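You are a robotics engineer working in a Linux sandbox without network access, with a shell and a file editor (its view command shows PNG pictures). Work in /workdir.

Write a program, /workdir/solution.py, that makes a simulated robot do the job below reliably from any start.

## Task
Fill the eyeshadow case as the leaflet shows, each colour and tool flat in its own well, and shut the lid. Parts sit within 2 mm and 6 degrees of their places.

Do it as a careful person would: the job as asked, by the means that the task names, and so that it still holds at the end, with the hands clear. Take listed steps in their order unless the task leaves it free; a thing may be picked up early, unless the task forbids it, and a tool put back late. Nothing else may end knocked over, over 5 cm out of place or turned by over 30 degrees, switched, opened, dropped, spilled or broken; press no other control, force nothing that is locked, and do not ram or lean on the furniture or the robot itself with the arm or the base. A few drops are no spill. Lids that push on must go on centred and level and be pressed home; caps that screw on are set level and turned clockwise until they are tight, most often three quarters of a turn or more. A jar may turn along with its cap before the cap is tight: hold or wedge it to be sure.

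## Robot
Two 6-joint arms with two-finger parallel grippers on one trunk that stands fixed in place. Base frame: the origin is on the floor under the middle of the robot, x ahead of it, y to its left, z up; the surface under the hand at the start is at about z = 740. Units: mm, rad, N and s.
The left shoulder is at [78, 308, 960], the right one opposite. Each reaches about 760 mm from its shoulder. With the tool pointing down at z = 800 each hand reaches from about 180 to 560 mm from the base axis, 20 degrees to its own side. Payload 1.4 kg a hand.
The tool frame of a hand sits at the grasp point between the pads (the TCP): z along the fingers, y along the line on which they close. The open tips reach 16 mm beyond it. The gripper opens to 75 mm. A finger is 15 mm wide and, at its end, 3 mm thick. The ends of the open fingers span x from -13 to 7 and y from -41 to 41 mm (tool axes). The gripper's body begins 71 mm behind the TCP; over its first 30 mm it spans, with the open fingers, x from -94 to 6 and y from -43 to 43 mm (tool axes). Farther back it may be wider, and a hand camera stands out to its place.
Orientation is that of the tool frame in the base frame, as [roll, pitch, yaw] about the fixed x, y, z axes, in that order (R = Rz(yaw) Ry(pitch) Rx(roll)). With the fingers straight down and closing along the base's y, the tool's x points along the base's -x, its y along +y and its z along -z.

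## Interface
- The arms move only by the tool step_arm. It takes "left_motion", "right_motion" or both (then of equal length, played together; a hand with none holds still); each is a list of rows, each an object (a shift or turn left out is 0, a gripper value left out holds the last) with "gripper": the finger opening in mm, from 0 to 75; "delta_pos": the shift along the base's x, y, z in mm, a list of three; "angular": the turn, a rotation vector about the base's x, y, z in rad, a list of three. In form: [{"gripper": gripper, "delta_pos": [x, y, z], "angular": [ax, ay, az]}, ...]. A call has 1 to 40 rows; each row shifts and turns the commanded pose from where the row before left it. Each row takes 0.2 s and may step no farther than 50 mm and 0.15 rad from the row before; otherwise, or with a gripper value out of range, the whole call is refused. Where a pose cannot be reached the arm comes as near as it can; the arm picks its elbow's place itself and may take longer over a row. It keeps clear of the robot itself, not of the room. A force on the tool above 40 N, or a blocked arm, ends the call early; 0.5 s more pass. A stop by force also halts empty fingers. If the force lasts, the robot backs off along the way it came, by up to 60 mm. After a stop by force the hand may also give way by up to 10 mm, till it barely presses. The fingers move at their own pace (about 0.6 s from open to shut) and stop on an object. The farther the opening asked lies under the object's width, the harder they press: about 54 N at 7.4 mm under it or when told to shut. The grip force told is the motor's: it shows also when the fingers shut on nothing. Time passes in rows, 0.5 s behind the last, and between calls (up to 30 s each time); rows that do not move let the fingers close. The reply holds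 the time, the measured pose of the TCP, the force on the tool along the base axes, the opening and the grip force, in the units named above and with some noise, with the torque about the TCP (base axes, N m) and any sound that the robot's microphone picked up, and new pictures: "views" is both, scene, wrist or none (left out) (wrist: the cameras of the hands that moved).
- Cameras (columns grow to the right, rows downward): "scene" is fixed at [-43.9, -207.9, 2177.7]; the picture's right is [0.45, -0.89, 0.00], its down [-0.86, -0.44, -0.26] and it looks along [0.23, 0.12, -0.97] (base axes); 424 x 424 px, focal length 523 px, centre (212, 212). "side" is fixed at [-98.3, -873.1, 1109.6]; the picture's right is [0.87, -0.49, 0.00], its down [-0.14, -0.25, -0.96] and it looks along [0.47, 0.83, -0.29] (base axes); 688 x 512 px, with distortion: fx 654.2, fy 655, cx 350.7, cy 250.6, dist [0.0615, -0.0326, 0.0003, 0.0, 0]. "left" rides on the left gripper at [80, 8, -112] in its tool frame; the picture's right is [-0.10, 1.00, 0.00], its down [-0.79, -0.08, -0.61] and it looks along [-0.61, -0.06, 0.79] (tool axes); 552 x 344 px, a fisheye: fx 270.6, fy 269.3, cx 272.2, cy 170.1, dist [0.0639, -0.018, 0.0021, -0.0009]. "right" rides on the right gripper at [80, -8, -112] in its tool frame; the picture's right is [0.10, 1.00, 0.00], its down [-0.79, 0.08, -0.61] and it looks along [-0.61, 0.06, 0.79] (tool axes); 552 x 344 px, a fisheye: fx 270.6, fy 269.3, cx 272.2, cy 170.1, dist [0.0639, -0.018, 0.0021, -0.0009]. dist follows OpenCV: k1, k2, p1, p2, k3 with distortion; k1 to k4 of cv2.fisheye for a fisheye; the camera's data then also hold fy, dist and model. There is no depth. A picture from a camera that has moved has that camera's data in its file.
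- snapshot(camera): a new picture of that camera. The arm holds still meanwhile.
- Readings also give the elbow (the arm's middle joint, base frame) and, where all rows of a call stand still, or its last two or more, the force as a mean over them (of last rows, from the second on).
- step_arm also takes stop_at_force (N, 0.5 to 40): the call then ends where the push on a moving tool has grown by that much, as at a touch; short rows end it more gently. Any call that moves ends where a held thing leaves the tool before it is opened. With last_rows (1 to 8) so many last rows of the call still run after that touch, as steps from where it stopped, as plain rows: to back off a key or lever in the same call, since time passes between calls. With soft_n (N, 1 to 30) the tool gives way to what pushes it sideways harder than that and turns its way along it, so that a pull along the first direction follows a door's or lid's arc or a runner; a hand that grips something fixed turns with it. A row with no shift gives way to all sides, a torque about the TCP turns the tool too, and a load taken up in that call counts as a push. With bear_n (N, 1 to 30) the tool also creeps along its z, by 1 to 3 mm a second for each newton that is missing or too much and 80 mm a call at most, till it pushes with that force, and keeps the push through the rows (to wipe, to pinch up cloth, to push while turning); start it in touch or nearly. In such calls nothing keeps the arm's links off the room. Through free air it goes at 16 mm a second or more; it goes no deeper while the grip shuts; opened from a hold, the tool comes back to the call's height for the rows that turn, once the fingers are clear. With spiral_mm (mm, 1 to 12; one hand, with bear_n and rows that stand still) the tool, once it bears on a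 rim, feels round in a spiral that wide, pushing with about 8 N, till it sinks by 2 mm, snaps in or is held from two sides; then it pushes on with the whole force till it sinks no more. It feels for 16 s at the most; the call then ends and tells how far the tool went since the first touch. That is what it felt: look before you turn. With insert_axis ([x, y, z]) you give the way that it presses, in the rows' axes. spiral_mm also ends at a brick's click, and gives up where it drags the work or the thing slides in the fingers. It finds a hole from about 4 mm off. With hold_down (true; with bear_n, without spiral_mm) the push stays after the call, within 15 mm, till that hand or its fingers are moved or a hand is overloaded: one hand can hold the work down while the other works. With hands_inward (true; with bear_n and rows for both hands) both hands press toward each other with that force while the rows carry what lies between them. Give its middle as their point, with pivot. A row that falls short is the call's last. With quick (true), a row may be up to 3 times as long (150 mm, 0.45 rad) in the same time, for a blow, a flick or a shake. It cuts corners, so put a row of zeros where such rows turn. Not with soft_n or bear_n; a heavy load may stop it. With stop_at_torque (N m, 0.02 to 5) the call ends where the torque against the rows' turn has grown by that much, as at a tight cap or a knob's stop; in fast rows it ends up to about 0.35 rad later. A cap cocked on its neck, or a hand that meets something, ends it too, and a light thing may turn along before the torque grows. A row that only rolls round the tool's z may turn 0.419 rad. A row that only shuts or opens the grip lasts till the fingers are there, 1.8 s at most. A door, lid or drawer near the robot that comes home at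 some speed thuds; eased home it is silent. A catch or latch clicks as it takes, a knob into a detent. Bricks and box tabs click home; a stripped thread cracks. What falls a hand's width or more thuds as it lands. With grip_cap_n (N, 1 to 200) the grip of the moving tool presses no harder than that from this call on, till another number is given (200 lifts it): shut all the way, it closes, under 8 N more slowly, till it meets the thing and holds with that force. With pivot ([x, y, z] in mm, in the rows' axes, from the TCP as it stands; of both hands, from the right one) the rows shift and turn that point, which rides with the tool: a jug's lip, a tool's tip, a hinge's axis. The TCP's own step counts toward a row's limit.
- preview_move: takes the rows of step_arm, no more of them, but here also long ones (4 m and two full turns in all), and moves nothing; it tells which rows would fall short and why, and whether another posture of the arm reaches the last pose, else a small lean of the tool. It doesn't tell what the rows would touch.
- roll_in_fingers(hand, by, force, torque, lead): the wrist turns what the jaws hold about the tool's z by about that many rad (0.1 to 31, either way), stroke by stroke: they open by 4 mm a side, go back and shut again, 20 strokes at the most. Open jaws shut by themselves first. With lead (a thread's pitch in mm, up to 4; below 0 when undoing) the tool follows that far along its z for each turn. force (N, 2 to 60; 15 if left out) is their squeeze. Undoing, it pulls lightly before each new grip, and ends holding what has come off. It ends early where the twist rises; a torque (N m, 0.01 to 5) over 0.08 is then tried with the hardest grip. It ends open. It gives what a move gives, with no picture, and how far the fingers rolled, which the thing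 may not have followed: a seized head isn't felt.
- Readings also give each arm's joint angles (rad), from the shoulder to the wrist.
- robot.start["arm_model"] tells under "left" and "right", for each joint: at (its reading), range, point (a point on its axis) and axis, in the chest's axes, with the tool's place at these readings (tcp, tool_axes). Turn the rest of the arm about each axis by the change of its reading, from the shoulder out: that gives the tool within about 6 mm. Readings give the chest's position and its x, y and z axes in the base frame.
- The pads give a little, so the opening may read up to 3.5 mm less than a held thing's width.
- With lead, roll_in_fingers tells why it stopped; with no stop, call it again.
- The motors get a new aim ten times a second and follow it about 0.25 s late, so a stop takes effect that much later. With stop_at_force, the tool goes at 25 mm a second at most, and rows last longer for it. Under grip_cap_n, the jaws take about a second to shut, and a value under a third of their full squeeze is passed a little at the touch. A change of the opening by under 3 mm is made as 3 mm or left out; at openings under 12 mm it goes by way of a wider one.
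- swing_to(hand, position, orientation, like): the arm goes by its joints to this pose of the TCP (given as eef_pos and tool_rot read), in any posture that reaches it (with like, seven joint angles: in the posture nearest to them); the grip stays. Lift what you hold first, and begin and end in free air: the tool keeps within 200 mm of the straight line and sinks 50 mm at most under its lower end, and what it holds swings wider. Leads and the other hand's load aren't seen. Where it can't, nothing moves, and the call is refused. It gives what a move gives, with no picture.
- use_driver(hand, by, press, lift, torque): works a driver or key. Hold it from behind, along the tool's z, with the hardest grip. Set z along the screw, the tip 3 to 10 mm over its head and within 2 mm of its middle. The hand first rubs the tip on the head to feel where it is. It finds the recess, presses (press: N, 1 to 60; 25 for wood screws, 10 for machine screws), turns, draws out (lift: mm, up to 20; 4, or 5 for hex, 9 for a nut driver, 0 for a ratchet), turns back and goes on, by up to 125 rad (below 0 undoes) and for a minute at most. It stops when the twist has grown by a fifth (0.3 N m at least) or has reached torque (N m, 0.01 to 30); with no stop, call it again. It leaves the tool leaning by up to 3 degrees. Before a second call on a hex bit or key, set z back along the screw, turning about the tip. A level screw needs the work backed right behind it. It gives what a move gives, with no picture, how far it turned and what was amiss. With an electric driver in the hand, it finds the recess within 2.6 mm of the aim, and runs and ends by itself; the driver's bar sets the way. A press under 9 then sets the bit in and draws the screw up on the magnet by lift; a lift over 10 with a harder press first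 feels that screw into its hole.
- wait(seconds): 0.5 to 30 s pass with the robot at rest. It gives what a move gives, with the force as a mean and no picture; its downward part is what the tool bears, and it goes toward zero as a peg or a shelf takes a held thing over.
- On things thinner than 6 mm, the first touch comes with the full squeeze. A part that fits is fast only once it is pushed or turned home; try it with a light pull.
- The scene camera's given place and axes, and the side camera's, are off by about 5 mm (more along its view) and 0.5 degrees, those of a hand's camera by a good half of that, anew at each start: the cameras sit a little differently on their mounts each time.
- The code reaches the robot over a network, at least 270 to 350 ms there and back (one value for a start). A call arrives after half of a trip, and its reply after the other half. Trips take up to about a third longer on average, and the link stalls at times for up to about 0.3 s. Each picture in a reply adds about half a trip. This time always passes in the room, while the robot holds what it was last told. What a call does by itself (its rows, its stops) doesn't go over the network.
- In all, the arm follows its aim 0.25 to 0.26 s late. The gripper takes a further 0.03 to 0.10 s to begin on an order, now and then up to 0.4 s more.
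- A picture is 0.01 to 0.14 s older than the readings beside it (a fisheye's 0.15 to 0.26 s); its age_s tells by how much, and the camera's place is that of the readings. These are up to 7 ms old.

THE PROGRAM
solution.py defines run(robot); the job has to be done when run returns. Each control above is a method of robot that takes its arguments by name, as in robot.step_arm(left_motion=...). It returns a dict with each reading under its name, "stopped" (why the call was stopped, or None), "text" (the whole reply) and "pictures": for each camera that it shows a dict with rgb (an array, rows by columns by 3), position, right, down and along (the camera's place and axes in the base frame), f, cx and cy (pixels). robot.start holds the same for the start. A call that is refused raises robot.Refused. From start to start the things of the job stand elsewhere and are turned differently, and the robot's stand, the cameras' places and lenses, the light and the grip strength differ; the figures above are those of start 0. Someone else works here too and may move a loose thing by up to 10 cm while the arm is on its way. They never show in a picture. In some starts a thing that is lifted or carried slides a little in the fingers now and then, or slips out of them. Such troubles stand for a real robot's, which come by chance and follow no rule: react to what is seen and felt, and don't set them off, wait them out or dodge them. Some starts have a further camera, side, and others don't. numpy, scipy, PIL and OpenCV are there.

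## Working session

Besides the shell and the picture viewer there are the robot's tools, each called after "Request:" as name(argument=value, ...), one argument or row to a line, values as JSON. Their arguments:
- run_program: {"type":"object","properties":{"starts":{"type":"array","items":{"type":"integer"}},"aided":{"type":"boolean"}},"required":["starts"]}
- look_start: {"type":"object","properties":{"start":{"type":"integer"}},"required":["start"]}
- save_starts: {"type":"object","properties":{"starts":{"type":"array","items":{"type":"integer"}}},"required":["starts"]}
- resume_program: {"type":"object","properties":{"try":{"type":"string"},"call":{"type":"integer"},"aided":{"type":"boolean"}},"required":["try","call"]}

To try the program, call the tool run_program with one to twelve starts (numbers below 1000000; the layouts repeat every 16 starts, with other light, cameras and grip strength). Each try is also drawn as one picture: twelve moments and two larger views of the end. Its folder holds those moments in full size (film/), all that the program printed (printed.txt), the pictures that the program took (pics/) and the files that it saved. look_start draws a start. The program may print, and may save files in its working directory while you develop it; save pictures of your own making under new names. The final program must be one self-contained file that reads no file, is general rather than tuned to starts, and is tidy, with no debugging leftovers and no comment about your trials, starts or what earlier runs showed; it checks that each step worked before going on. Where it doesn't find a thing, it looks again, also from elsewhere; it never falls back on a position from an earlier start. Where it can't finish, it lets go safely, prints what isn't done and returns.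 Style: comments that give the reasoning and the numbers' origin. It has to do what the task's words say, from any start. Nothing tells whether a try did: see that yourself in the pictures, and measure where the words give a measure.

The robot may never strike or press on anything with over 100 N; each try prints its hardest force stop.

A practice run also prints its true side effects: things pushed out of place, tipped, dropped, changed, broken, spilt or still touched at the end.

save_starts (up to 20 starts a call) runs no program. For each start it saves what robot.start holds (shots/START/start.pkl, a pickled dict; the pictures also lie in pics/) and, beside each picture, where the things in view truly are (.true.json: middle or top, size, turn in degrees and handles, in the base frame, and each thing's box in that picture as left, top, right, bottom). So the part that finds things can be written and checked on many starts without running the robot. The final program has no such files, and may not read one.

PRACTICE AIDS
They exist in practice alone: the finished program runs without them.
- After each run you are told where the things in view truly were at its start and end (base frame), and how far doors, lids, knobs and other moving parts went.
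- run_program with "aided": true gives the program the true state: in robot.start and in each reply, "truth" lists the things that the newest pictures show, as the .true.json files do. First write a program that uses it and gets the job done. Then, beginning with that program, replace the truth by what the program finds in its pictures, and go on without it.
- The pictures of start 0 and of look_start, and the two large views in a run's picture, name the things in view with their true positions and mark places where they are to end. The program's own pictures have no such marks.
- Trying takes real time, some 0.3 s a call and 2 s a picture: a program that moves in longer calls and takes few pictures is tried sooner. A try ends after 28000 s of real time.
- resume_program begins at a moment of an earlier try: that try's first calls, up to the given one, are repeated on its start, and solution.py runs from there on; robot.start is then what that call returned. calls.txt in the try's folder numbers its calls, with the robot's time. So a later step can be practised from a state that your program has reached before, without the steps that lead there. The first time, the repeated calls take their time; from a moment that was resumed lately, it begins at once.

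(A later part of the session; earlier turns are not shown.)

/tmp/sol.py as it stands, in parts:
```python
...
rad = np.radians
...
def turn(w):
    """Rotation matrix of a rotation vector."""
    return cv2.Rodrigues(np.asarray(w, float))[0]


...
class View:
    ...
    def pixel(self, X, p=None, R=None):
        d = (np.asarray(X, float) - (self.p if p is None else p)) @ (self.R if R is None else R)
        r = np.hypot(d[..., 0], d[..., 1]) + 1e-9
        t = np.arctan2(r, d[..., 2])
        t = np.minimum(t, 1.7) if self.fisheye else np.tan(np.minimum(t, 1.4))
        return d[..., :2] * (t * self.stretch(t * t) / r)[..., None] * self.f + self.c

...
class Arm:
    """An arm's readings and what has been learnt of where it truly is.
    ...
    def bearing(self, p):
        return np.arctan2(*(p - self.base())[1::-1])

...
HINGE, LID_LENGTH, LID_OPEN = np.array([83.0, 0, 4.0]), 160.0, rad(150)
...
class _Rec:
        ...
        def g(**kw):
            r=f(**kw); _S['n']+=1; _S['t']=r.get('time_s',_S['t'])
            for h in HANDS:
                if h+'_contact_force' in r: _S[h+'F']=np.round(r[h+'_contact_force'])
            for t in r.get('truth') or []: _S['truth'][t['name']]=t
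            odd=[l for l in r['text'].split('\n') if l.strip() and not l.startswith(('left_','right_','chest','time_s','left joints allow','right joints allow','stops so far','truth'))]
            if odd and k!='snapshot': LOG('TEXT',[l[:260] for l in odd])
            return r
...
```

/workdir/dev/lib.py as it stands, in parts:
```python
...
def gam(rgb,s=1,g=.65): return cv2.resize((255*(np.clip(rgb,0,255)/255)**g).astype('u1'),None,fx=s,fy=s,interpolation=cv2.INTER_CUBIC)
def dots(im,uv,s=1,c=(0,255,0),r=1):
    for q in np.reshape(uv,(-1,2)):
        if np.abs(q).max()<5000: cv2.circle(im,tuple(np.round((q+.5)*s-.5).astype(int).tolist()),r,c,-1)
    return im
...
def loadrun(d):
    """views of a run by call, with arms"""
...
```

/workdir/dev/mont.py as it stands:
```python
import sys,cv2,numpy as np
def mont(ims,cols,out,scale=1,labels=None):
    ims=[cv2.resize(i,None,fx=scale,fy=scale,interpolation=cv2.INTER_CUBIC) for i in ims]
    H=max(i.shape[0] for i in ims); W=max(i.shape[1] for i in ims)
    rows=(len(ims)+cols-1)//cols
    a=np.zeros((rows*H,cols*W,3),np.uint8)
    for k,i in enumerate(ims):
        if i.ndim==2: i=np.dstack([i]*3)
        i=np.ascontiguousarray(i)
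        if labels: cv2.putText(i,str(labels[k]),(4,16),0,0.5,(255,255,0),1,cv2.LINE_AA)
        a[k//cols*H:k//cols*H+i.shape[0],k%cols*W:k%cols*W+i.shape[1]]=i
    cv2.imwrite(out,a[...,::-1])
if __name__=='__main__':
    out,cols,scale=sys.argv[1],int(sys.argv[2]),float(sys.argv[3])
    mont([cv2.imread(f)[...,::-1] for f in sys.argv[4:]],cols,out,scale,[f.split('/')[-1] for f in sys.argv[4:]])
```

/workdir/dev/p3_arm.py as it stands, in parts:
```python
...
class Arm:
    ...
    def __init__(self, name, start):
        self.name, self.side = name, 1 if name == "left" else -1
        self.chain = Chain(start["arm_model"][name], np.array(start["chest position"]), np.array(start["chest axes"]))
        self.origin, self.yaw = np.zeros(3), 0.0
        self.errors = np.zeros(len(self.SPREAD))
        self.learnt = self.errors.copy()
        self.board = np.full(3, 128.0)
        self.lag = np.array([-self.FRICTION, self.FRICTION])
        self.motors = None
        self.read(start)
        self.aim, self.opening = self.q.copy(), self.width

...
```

```bash
cd /workdir; sed -i 's/self.aim, self.opening = self.q.copy(), self.width$/self.aim, self.opening = self.q.copy(), min(self.width, 75.0)/' dev/p3_arm.py; grep -v " note " runs/009_start5/log.txt | cut -c1-250; python3 - <<'E'
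import pickle,numpy as np
np.set_printoptions(suppress=True,precision=1,linewidth=250)
for s in (0,3,4):
    out,jol=pickle.load(open(f'/workdir/runs/009_start{s}/steps.pkl','rb'))
    for var in range(5):
        E=np.array([(q-g)[3:] for v,g,q1,q in out if v==var])*1e3; D=np.array([(q-q1)[:3] for v,g,q1,q in out if v==var])*1e3
        print(s,var,'mean',E.mean(0),'sd',E.std(0),'others moved',np.sqrt((D**2).mean(0)))
    for k in (0,1): print('jolt',k,np.sqrt(np.mean([((q3-q2)*1e3)**2 for kk,q1,q2,q3,l in jol if kk==k],0)),'neutralise',np.sqrt(np.mean([((q1-q2)*1e3)**2 for kk,q1,q2,q3,l in jol if kk==k],0)))
E
```

```text
0 0 layout 5
13 46 calibrated left 0.25 [ 2.14  2.63  0.27  1.03  0.7  -0.36 -2.09  1.97  0.64 -0.18 -0.57 -0.24 -1.52  0.69  4.34  0.11 -0.02 -0.33]
17 71 (4.50 4.00 3.80 3.60 3.50 3.30 3.20 3.10 3.00 2.90 2.80 2.70 2.60 2.50 2.50 2.70)
20 83 120 [  0.18   3.39 -10.46] [ 5. -1. -1.]
22 87 100 [ 3.07  1.86 -7.07] [ 5. -1. -1.]
24 92 80 [ 0.02  2.45 -7.09] [ 5. -1. -1.]
26 96 60 [ 0.95  0.63 -7.04] [ 4. -0. -1.]
28 101 40 [ 1.76  2.27 -5.33] [ 3. -1. -1.]
30 105 20 [4.01 1.38 7.23] [ 1. -0.  2.]
35 122 END cpu 12.61
0 0 mean [-1.9  0.3 -0.6] sd [5.2 1.9 3.3] others moved [1.5 1.7 2.1]
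0 1 mean [-1.4 -1.6 -2.1] sd [3.5 2.5 2. ] others moved [1.6 1.  3.3]
0 2 mean [-0.   0.9 -1. ] sd [3.4 1.5 1.8] others moved [1.4 1.4 4.5]
0 3 mean [ 0.   1.5 -0.9] sd [3.8 1.7 2.1] others moved [1.5 1.4 4. ]
0 4 mean [-0.2  1.4  0.1] sd [4.9 1.4 2.5] others moved [1.7 1.2 2.4]
jolt 0 [0.8 0.9 1.1 2.4 1.  3.1] neutralise [0. 0. 0. 0. 0. 0.]
jolt 1 [0.4 1.2 1.7 2.6 0.5 0.6] neutralise [1.1 1.6 3.4 3.6 1.  1.1]
3 0 mean [ 0.4 -0.5 -0.8] sd [3.3 2.  2.3] others moved [1.7 1.9 1.6]
3 1 mean [-1.1 -4.7 -2.6] sd [2.8 2.3 1.9] others moved [1.9 1.3 1.5]
3 2 mean [ 2.1  0.9 -1.4] sd [2.7 1.6 1.9] others moved [1.4 1.1 1.6]
3 3 mean [ 1.6  0.6 -0.6] sd [3.5 1.4 2.1] others moved [2.1 0.7 1.2]
3 4 mean [ 2.9  3.  -0.6] sd [4.6 1.7 2.6] others moved [1.5 1.2 1.8]
jolt 0 [1.6 0.5 2.8 2.7 0.6 1. ] neutralise [0. 0. 0. 0. 0. 0.]
jolt 1 [0.7 0.6 1.1 1.4 1.1 0.9] neutralise [2.4 1.3 3.  2.7 1.1 0.8]
4 0 mean [-3.3 -2.  -2.8] sd [4.8 2.5 2.8] others moved [1.5 2.1 3.5]
4 1 mean [-4.6 -6.4 -4. ] sd [4.4 2.5 2.1] others moved [1.6 1.7 3.2]
4 2 mean [-6.5 -0.9 -0.8] sd [5.2 2.3 1.8] others moved [0.9 1.  3.6]
4 3 mean [-3.1 -1.6 -1.8] sd [5.4 2.2 1.7] others moved [1.6 1.  2.6]
4 4 mean [-6.6  1.  -0.9] sd [6.  1.7 1.9] others moved [1.9 1.2 4.2]
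jolt 0 [1.8 4.  4.8 3.1 8.1 1.8] neutralise [0. 0. 0. 0. 0. 0.]
jolt 1 [0.7 1.3 9.5 3.6 0.9 1.1] neutralise [1.1 1.4 3.4 3.6 2.  0.9]
```

View /workdir/runs/009_start5/film.png

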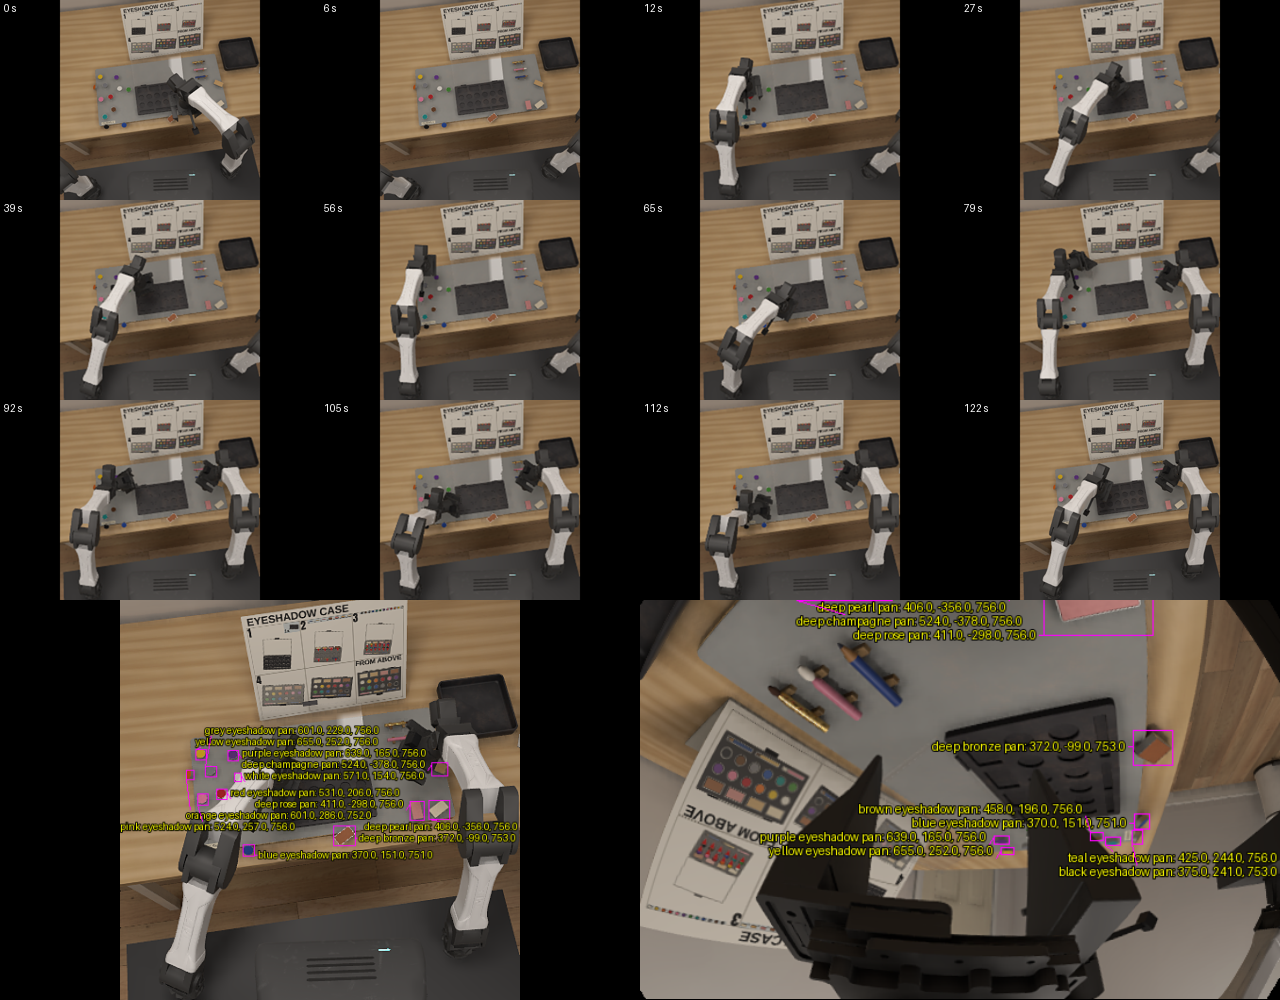

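```bash
cd /workdir/dev && cat > t_tmp.py <<'E'
from lib import *
r,get,calls=loadrun('009_start5'); print(calls)
ims=[]
def lid(phi):
    e=np.array([-np.cos(phi),0,np.sin(phi)])
    return np.array([HINGE+t*e+[0,y,0] for t in np.linspace(0,160,9) for y in (-135,135)]+[HINGE+160*e+[0,y,0] for y in np.linspace(-135,135,13)])
for c in (18,19,20,21,22,34):
    a,v=get(c); im=gam(v.rgb,1.45,.7); dots(im,v.pixel(lid(rad(150))),1.45,r=1); ims.append(im)
cv2.imwrite('../v/a.png',np.vstack([np.hstack(ims[i:i+2]) for i in range(0,len(ims),2)])[...,::-1])
E
python3 t_tmp.py
```

```text
[4, 6, 7, 8, 9, 10, 11, 12, 13, 14, 15, 16, 18, 19, 20, 21, 22, 23, 24, 25, 26, 27, 28, 29, 30, 31, 32, 33, 34, 35]
```

View /workdir/v/a.png

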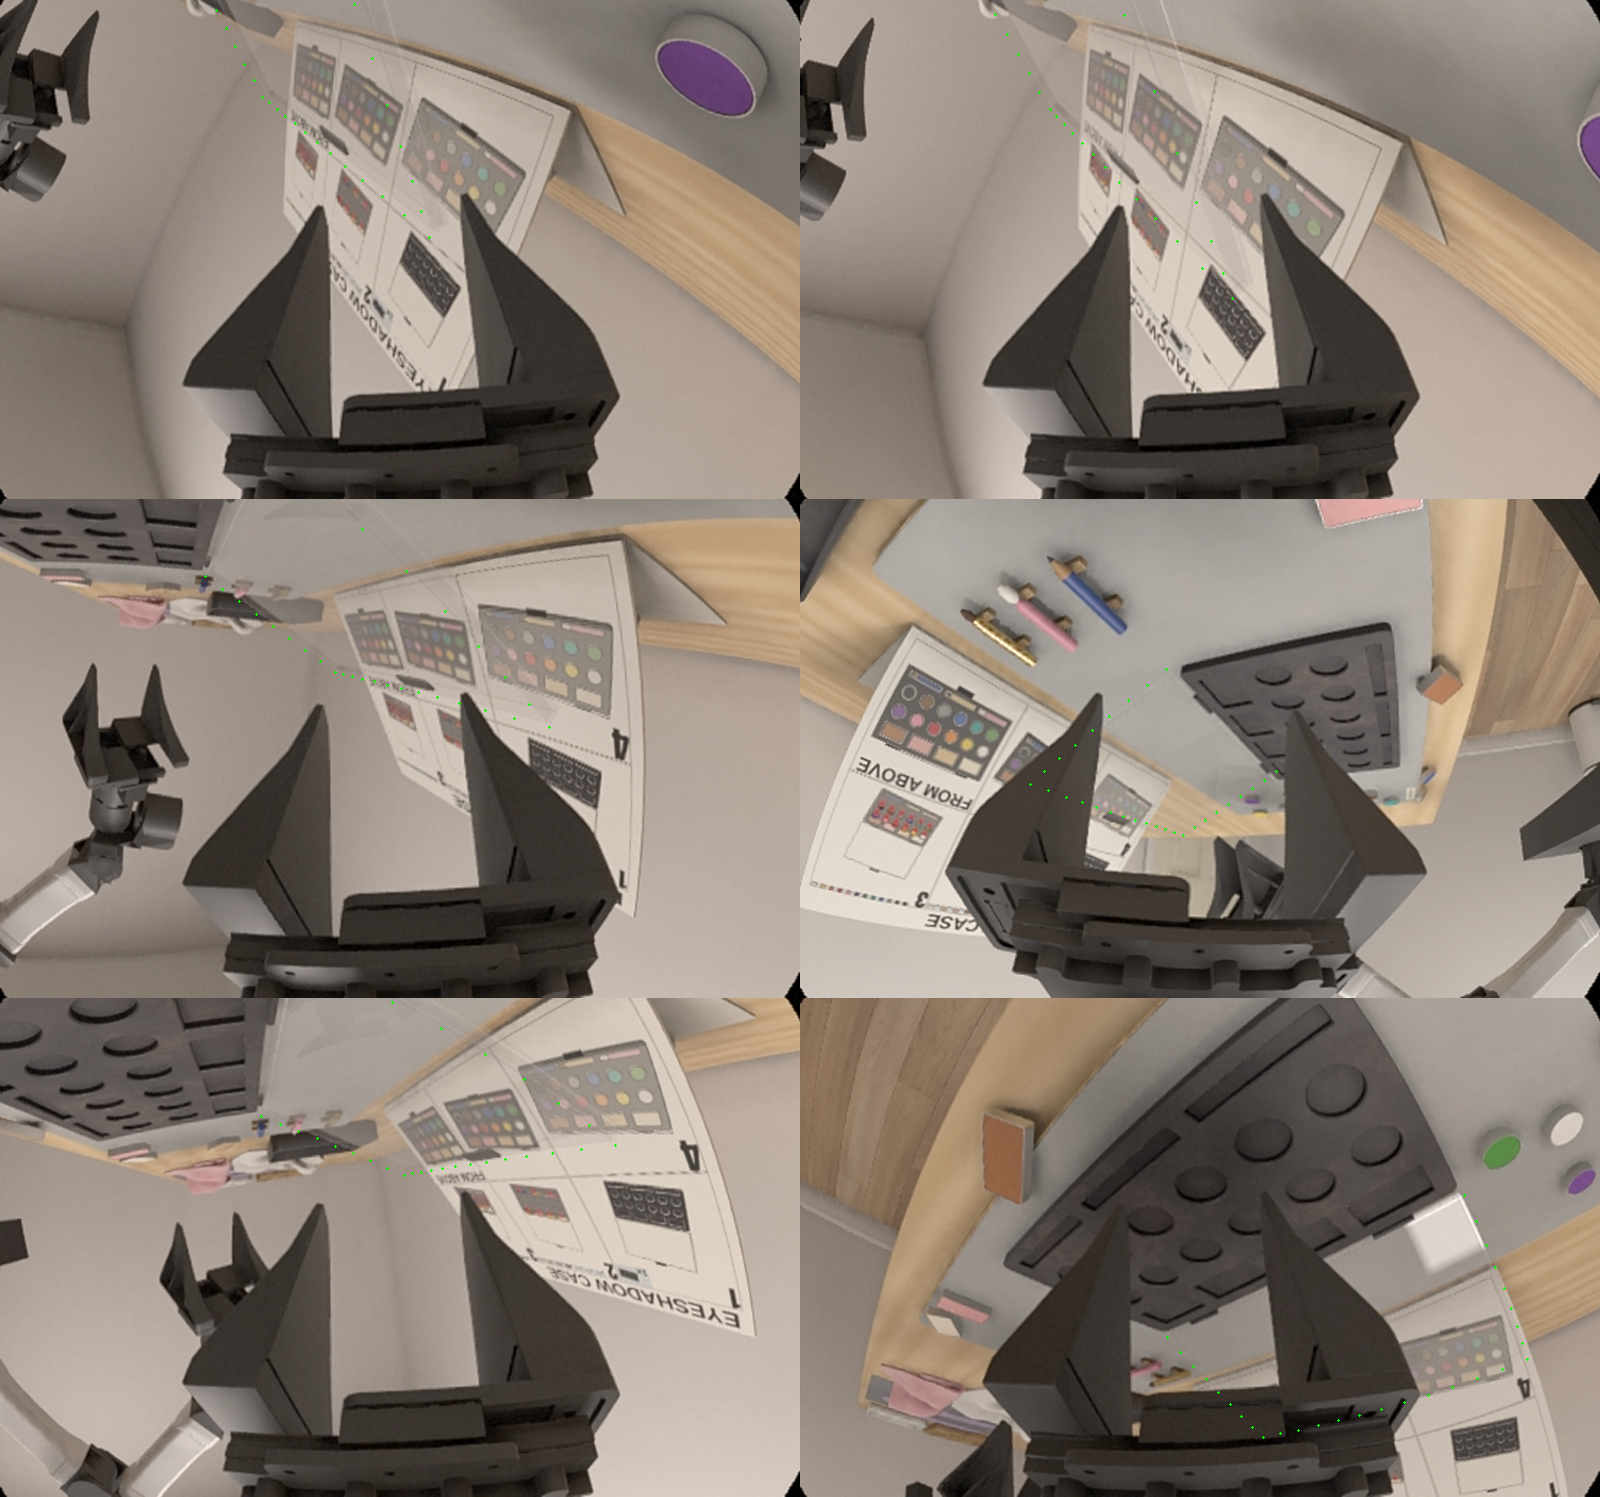

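```bash
cd /workdir/dev && cat > t_tmp.py <<'E'
from lib import *
np.set_printoptions(precision=2)
for s in (0,3,4):
    r=pickle.load(open(f'../runs/009_start{s}/rec.pkl','rb')); a=Arm('right',r['start']); F=a.chain.forward
    def tip(q):
        p,R=F(q); return p+12*R[:,2]
    out,jol=pickle.load(open(f'../runs/009_start{s}/steps.pkl','rb'))
    b=a.bearing(tip(out[0][1])); B=turn([0,0,b])
    for var in range(5):
        E=np.array([(tip(q)-tip(np.r_[q1[:3],g[3:]]))@B for v,g,q1,q in out if v==var])
        print(s,var,'mean',E.mean(0),'sd',E.std(0))
    for k in (0,1): print('jolt',k,np.sqrt(np.mean([((tip(q3)-tip(q2))@B)**2 for kk,q1,q2,q3,l in jol if kk==k],0)),'neutralise',np.sqrt(np.mean([((tip(q1)-tip(q2))@B)**2 for kk,q1,q2,q3,l in jol if kk==k],0)))
o=pickle.load(open('../runs/007_start0/steps.pkl','rb'))
blk=o[96:144]; print(np.array([tip(x[2]) for x in blk[:0]]))
blk=o[0:30]; T=np.array([tip(x[2]) for x in blk]); print((T-T[0]).T)
Q=np.array([x[2] for x in blk]); print(((Q-Q[0])*1e3).T.round(1)[:4])
E
python3 t_tmp.py
```

```text
0 0 mean [ 0.64 -0.12 -0.14] sd [1.11 0.6  0.59]
0 1 mean [ 0.19  0.2  -0.22] sd [1.35 0.56 0.46]
0 2 mean [ 0.09 -0.14 -0.  ] sd [1.04 0.54 0.76]
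0 3 mean [-0.29 -0.57 -0.05] sd [0.95 0.61 0.69]
0 4 mean [-0.03  0.06 -0.08] sd [1.09 0.75 0.66]
jolt 0 [0.55 0.25 0.1 ] neutralise [0. 0. 0.]
jolt 1 [1.16 0.18 0.44] neutralise [0.93 0.41 0.69]
3 0 mean [0.04 0.05 0.01] sd [1.01 0.49 0.43]
3 1 mean [ 0.28  0.58 -0.15] sd [0.72 0.42 0.26]
3 2 mean [-0.53 -0.22  0.1 ] sd [0.72 0.49 0.24]
3 3 mean [-0.44  0.03  0.11] sd [0.9  0.68 0.21]
3 4 mean [-0.98 -0.61 -0.02] sd [0.96 0.59 0.28]
jolt 0 [1.14 0.48 0.42] neutralise [0. 0. 0.]
jolt 1 [0.33 0.21 0.12] neutralise [0.66 0.69 0.5 ]
4 0 mean [ 0.84  0.1  -0.2 ] sd [1.27 0.66 0.52]
4 1 mean [ 0.99  0.8  -0.41] sd [1.03 0.62 0.59]
4 2 mean [ 1.59  0.14 -0.35] sd [1.14 0.56 0.96]
4 3 mean [ 0.82  0.18 -0.2 ] sd [1.78 0.91 0.56]
4 4 mean [ 1.84 -0.05 -0.19] sd [1.09 0.72 0.93]
jolt 0 [0.5  2.19 0.98] neutralise [0. 0. 0.]
jolt 1 [2.28 0.29 1.82] neutralise [0.42 0.81 0.62]
[]
[[ 0.    0.8   0.8   0.9   3.46  3.23  3.43  2.41  2.73  2.74  3.02  2.52  2.72  2.72  2.5   2.72  2.4   2.82  2.82  2.72  2.28  3.33  3.74  3.14  2.82  3.34  3.21  4.9   4.8   4.7 ]
 [ 0.   -0.4  -0.5  -0.7   0.46  0.27 -0.03 -0.88 -0.88 -0.9  -1.51 -1.32 -1.92 -1.92 -1.83 -1.42 -1.32 -1.82 -1.62 -1.32 -1.74 -1.1  -0.85 -0.15  0.04 -0.25  0.05  1.03  0.93  1.33]
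 [ 0.   -0.3  -0.3  -0.2   0.1  -0.1  -0.2  -0.3  -0.2  -0.2  -0.3  -0.3  -0.3  -0.3  -0.3  -0.5  -0.4  -0.3  -0.4  -0.4  -0.5  -0.6  -0.7  -0.8  -1.   -0.9  -0.8  -1.   -1.1  -1.1 ]]
[[  0.   -1.8  -2.   -2.5   0.2  -0.9  -1.7  -0.9  -1.3  -0.4  -2.   -0.3  -2.   -2.   -1.7  -0.9  -0.3  -1.6  -1.1  -0.4  -0.7  -0.8  -2.3  -0.3   0.4  -0.6  -0.3  -1.2  -1.3  -0.2]
 [  0.    2.6   2.5   2.4   8.6   9.7  10.2   9.1   8.    8.2  10.4   9.1   9.    9.   10.3  10.   10.8   9.4   9.9  10.   12.1  11.6  11.1  10.2  11.7  11.   12.7  10.8  10.5  10.7]
 [  0.   -3.4  -3.2  -3.4 -16.7 -17.5 -17.8 -14.8 -13.7 -14.  -17.2 -14.8 -14.6 -14.6 -16.6 -15.5 -17.1 -15.4 -15.8 -15.9 -18.6 -18.2 -17.4 -15.3 -16.8 -16.2 -19.3 -16.8 -15.8 -16.2]
 [  0.    0.8   0.7   1.    4.6   6.    5.9   7.3   5.3   5.6   8.6   7.6   7.5   7.5  10.2   7.4  10.1   7.8   7.7   7.8  12.4   7.4   4.6   3.5   5.4   3.6   7.   -3.   -3.7  -3.5]]
```

```bash
cd /workdir/dev && cat > t_tmp2.py <<'E'
from lib import *
ims=[]
for run in ('009_start1','009_start9'):
    r,get,calls=loadrun(run); print(calls)
    cs=calls[-9:]
    for c in ([cs[0],cs[4],cs[6],cs[7]] if run[-1]=='1' else [cs[1],cs[3]]):
        a,v=get(c); ims.append(gam(v.rgb[0:260,100:460],2.2,.7))
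cv2.imwrite('../v/a.png',np.vstack([np.hstack(ims[i:i+2]) for i in range(0,len(ims),2)])[...,::-1])
E
python3 t_tmp2.py
```

```text
[4, 6, 7, 8, 9, 10, 11, 12, 13, 14, 15, 16, 17, 18, 19, 20, 21, 22, 23, 24, 25]
[4, 6, 7, 8, 9, 10, 11, 12, 13, 14, 15, 16, 17, 18, 19, 20, 21, 22, 23, 24, 25]
```

View /workdir/v/a.png

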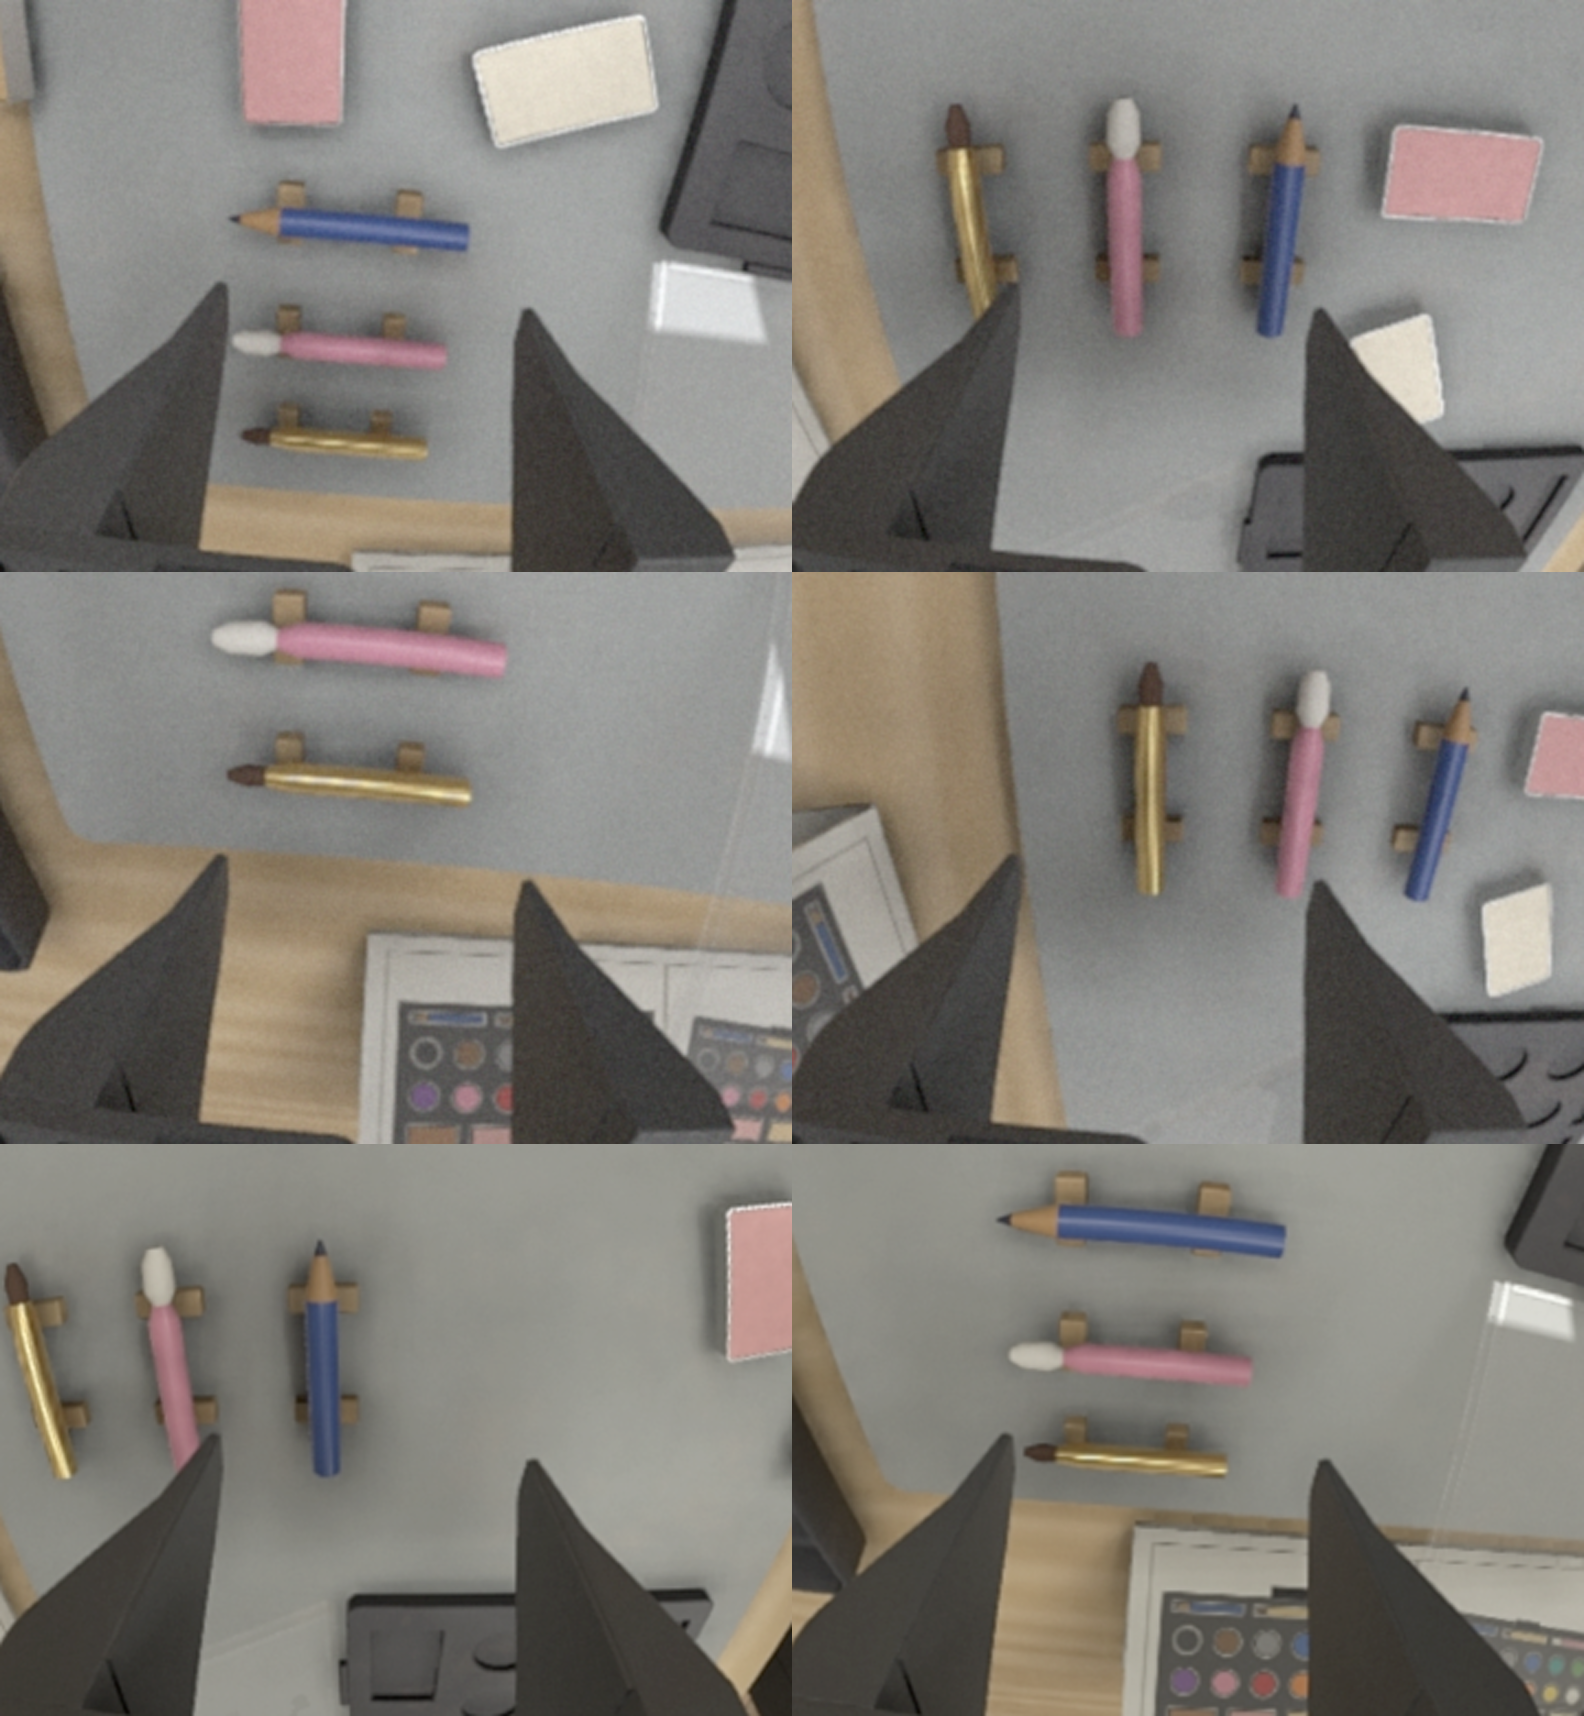

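```bash
cd /workdir && ls dev runs && wc -l dev/*.py
```

```text
dev:
ba.pkl
build.py
cal.pkl
cam.py
caseba.py
devtail.py
e_mix.py
e_spiral.py
e_step.py
ex3.py
ex4.py
exh.py
exhead.py
fba.py
fing.py
kfit.py
kin.py
lib.py
mkviews.py
mont.py
p1_core.py
p2_model.py
p3_arm.py
p4_pans.py
p5_room.py
p6_move.py
p7_plan.py
p8_job.py
prof.py
rows.pkl
t_cal.py
t_cal2.py
t_joint.py
t_pan.py
t_plan.py
t_rows.py
t_tmp.py
t_tmp2.py
views.pkl

runs:
002_start0
003_start0
004_start1
004_start10
004_start14
004_start2
005_start0
006_start0
007_start0
008_start0
008_start5
009_start0
009_start1
009_start3
009_start4
009_start5
009_start6
009_start7
009_start9
     6 dev/build.py
    43 dev/cam.py
   107 dev/caseba.py
    56 dev/devtail.py
    65 dev/e_mix.py
    38 dev/e_spiral.py
    15 dev/e_step.py
    49 dev/ex3.py
    19 dev/ex4.py
    27 dev/exh.py
    31 dev/exhead.py
    53 dev/fba.py
    31 dev/fing.py
    32 dev/kfit.py
    30 dev/kin.py
    52 dev/lib.py
    11 dev/mkviews.py
    15 dev/mont.py
   229 dev/p1_core.py
   128 dev/p2_model.py
   188 dev/p3_arm.py
   215 dev/p4_pans.py
    64 dev/p5_room.py
   139 dev/p6_move.py
   137 dev/p7_plan.py
   310 dev/p8_job.py
    21 dev/prof.py
    19 dev/t_cal.py
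    18 dev/t_cal2.py
    18 dev/t_joint.py
    21 dev/t_pan.py
    20 dev/t_plan.py
     9 dev/t_rows.py
    16 dev/t_tmp.py
     8 dev/t_tmp2.py
  2240 total
```

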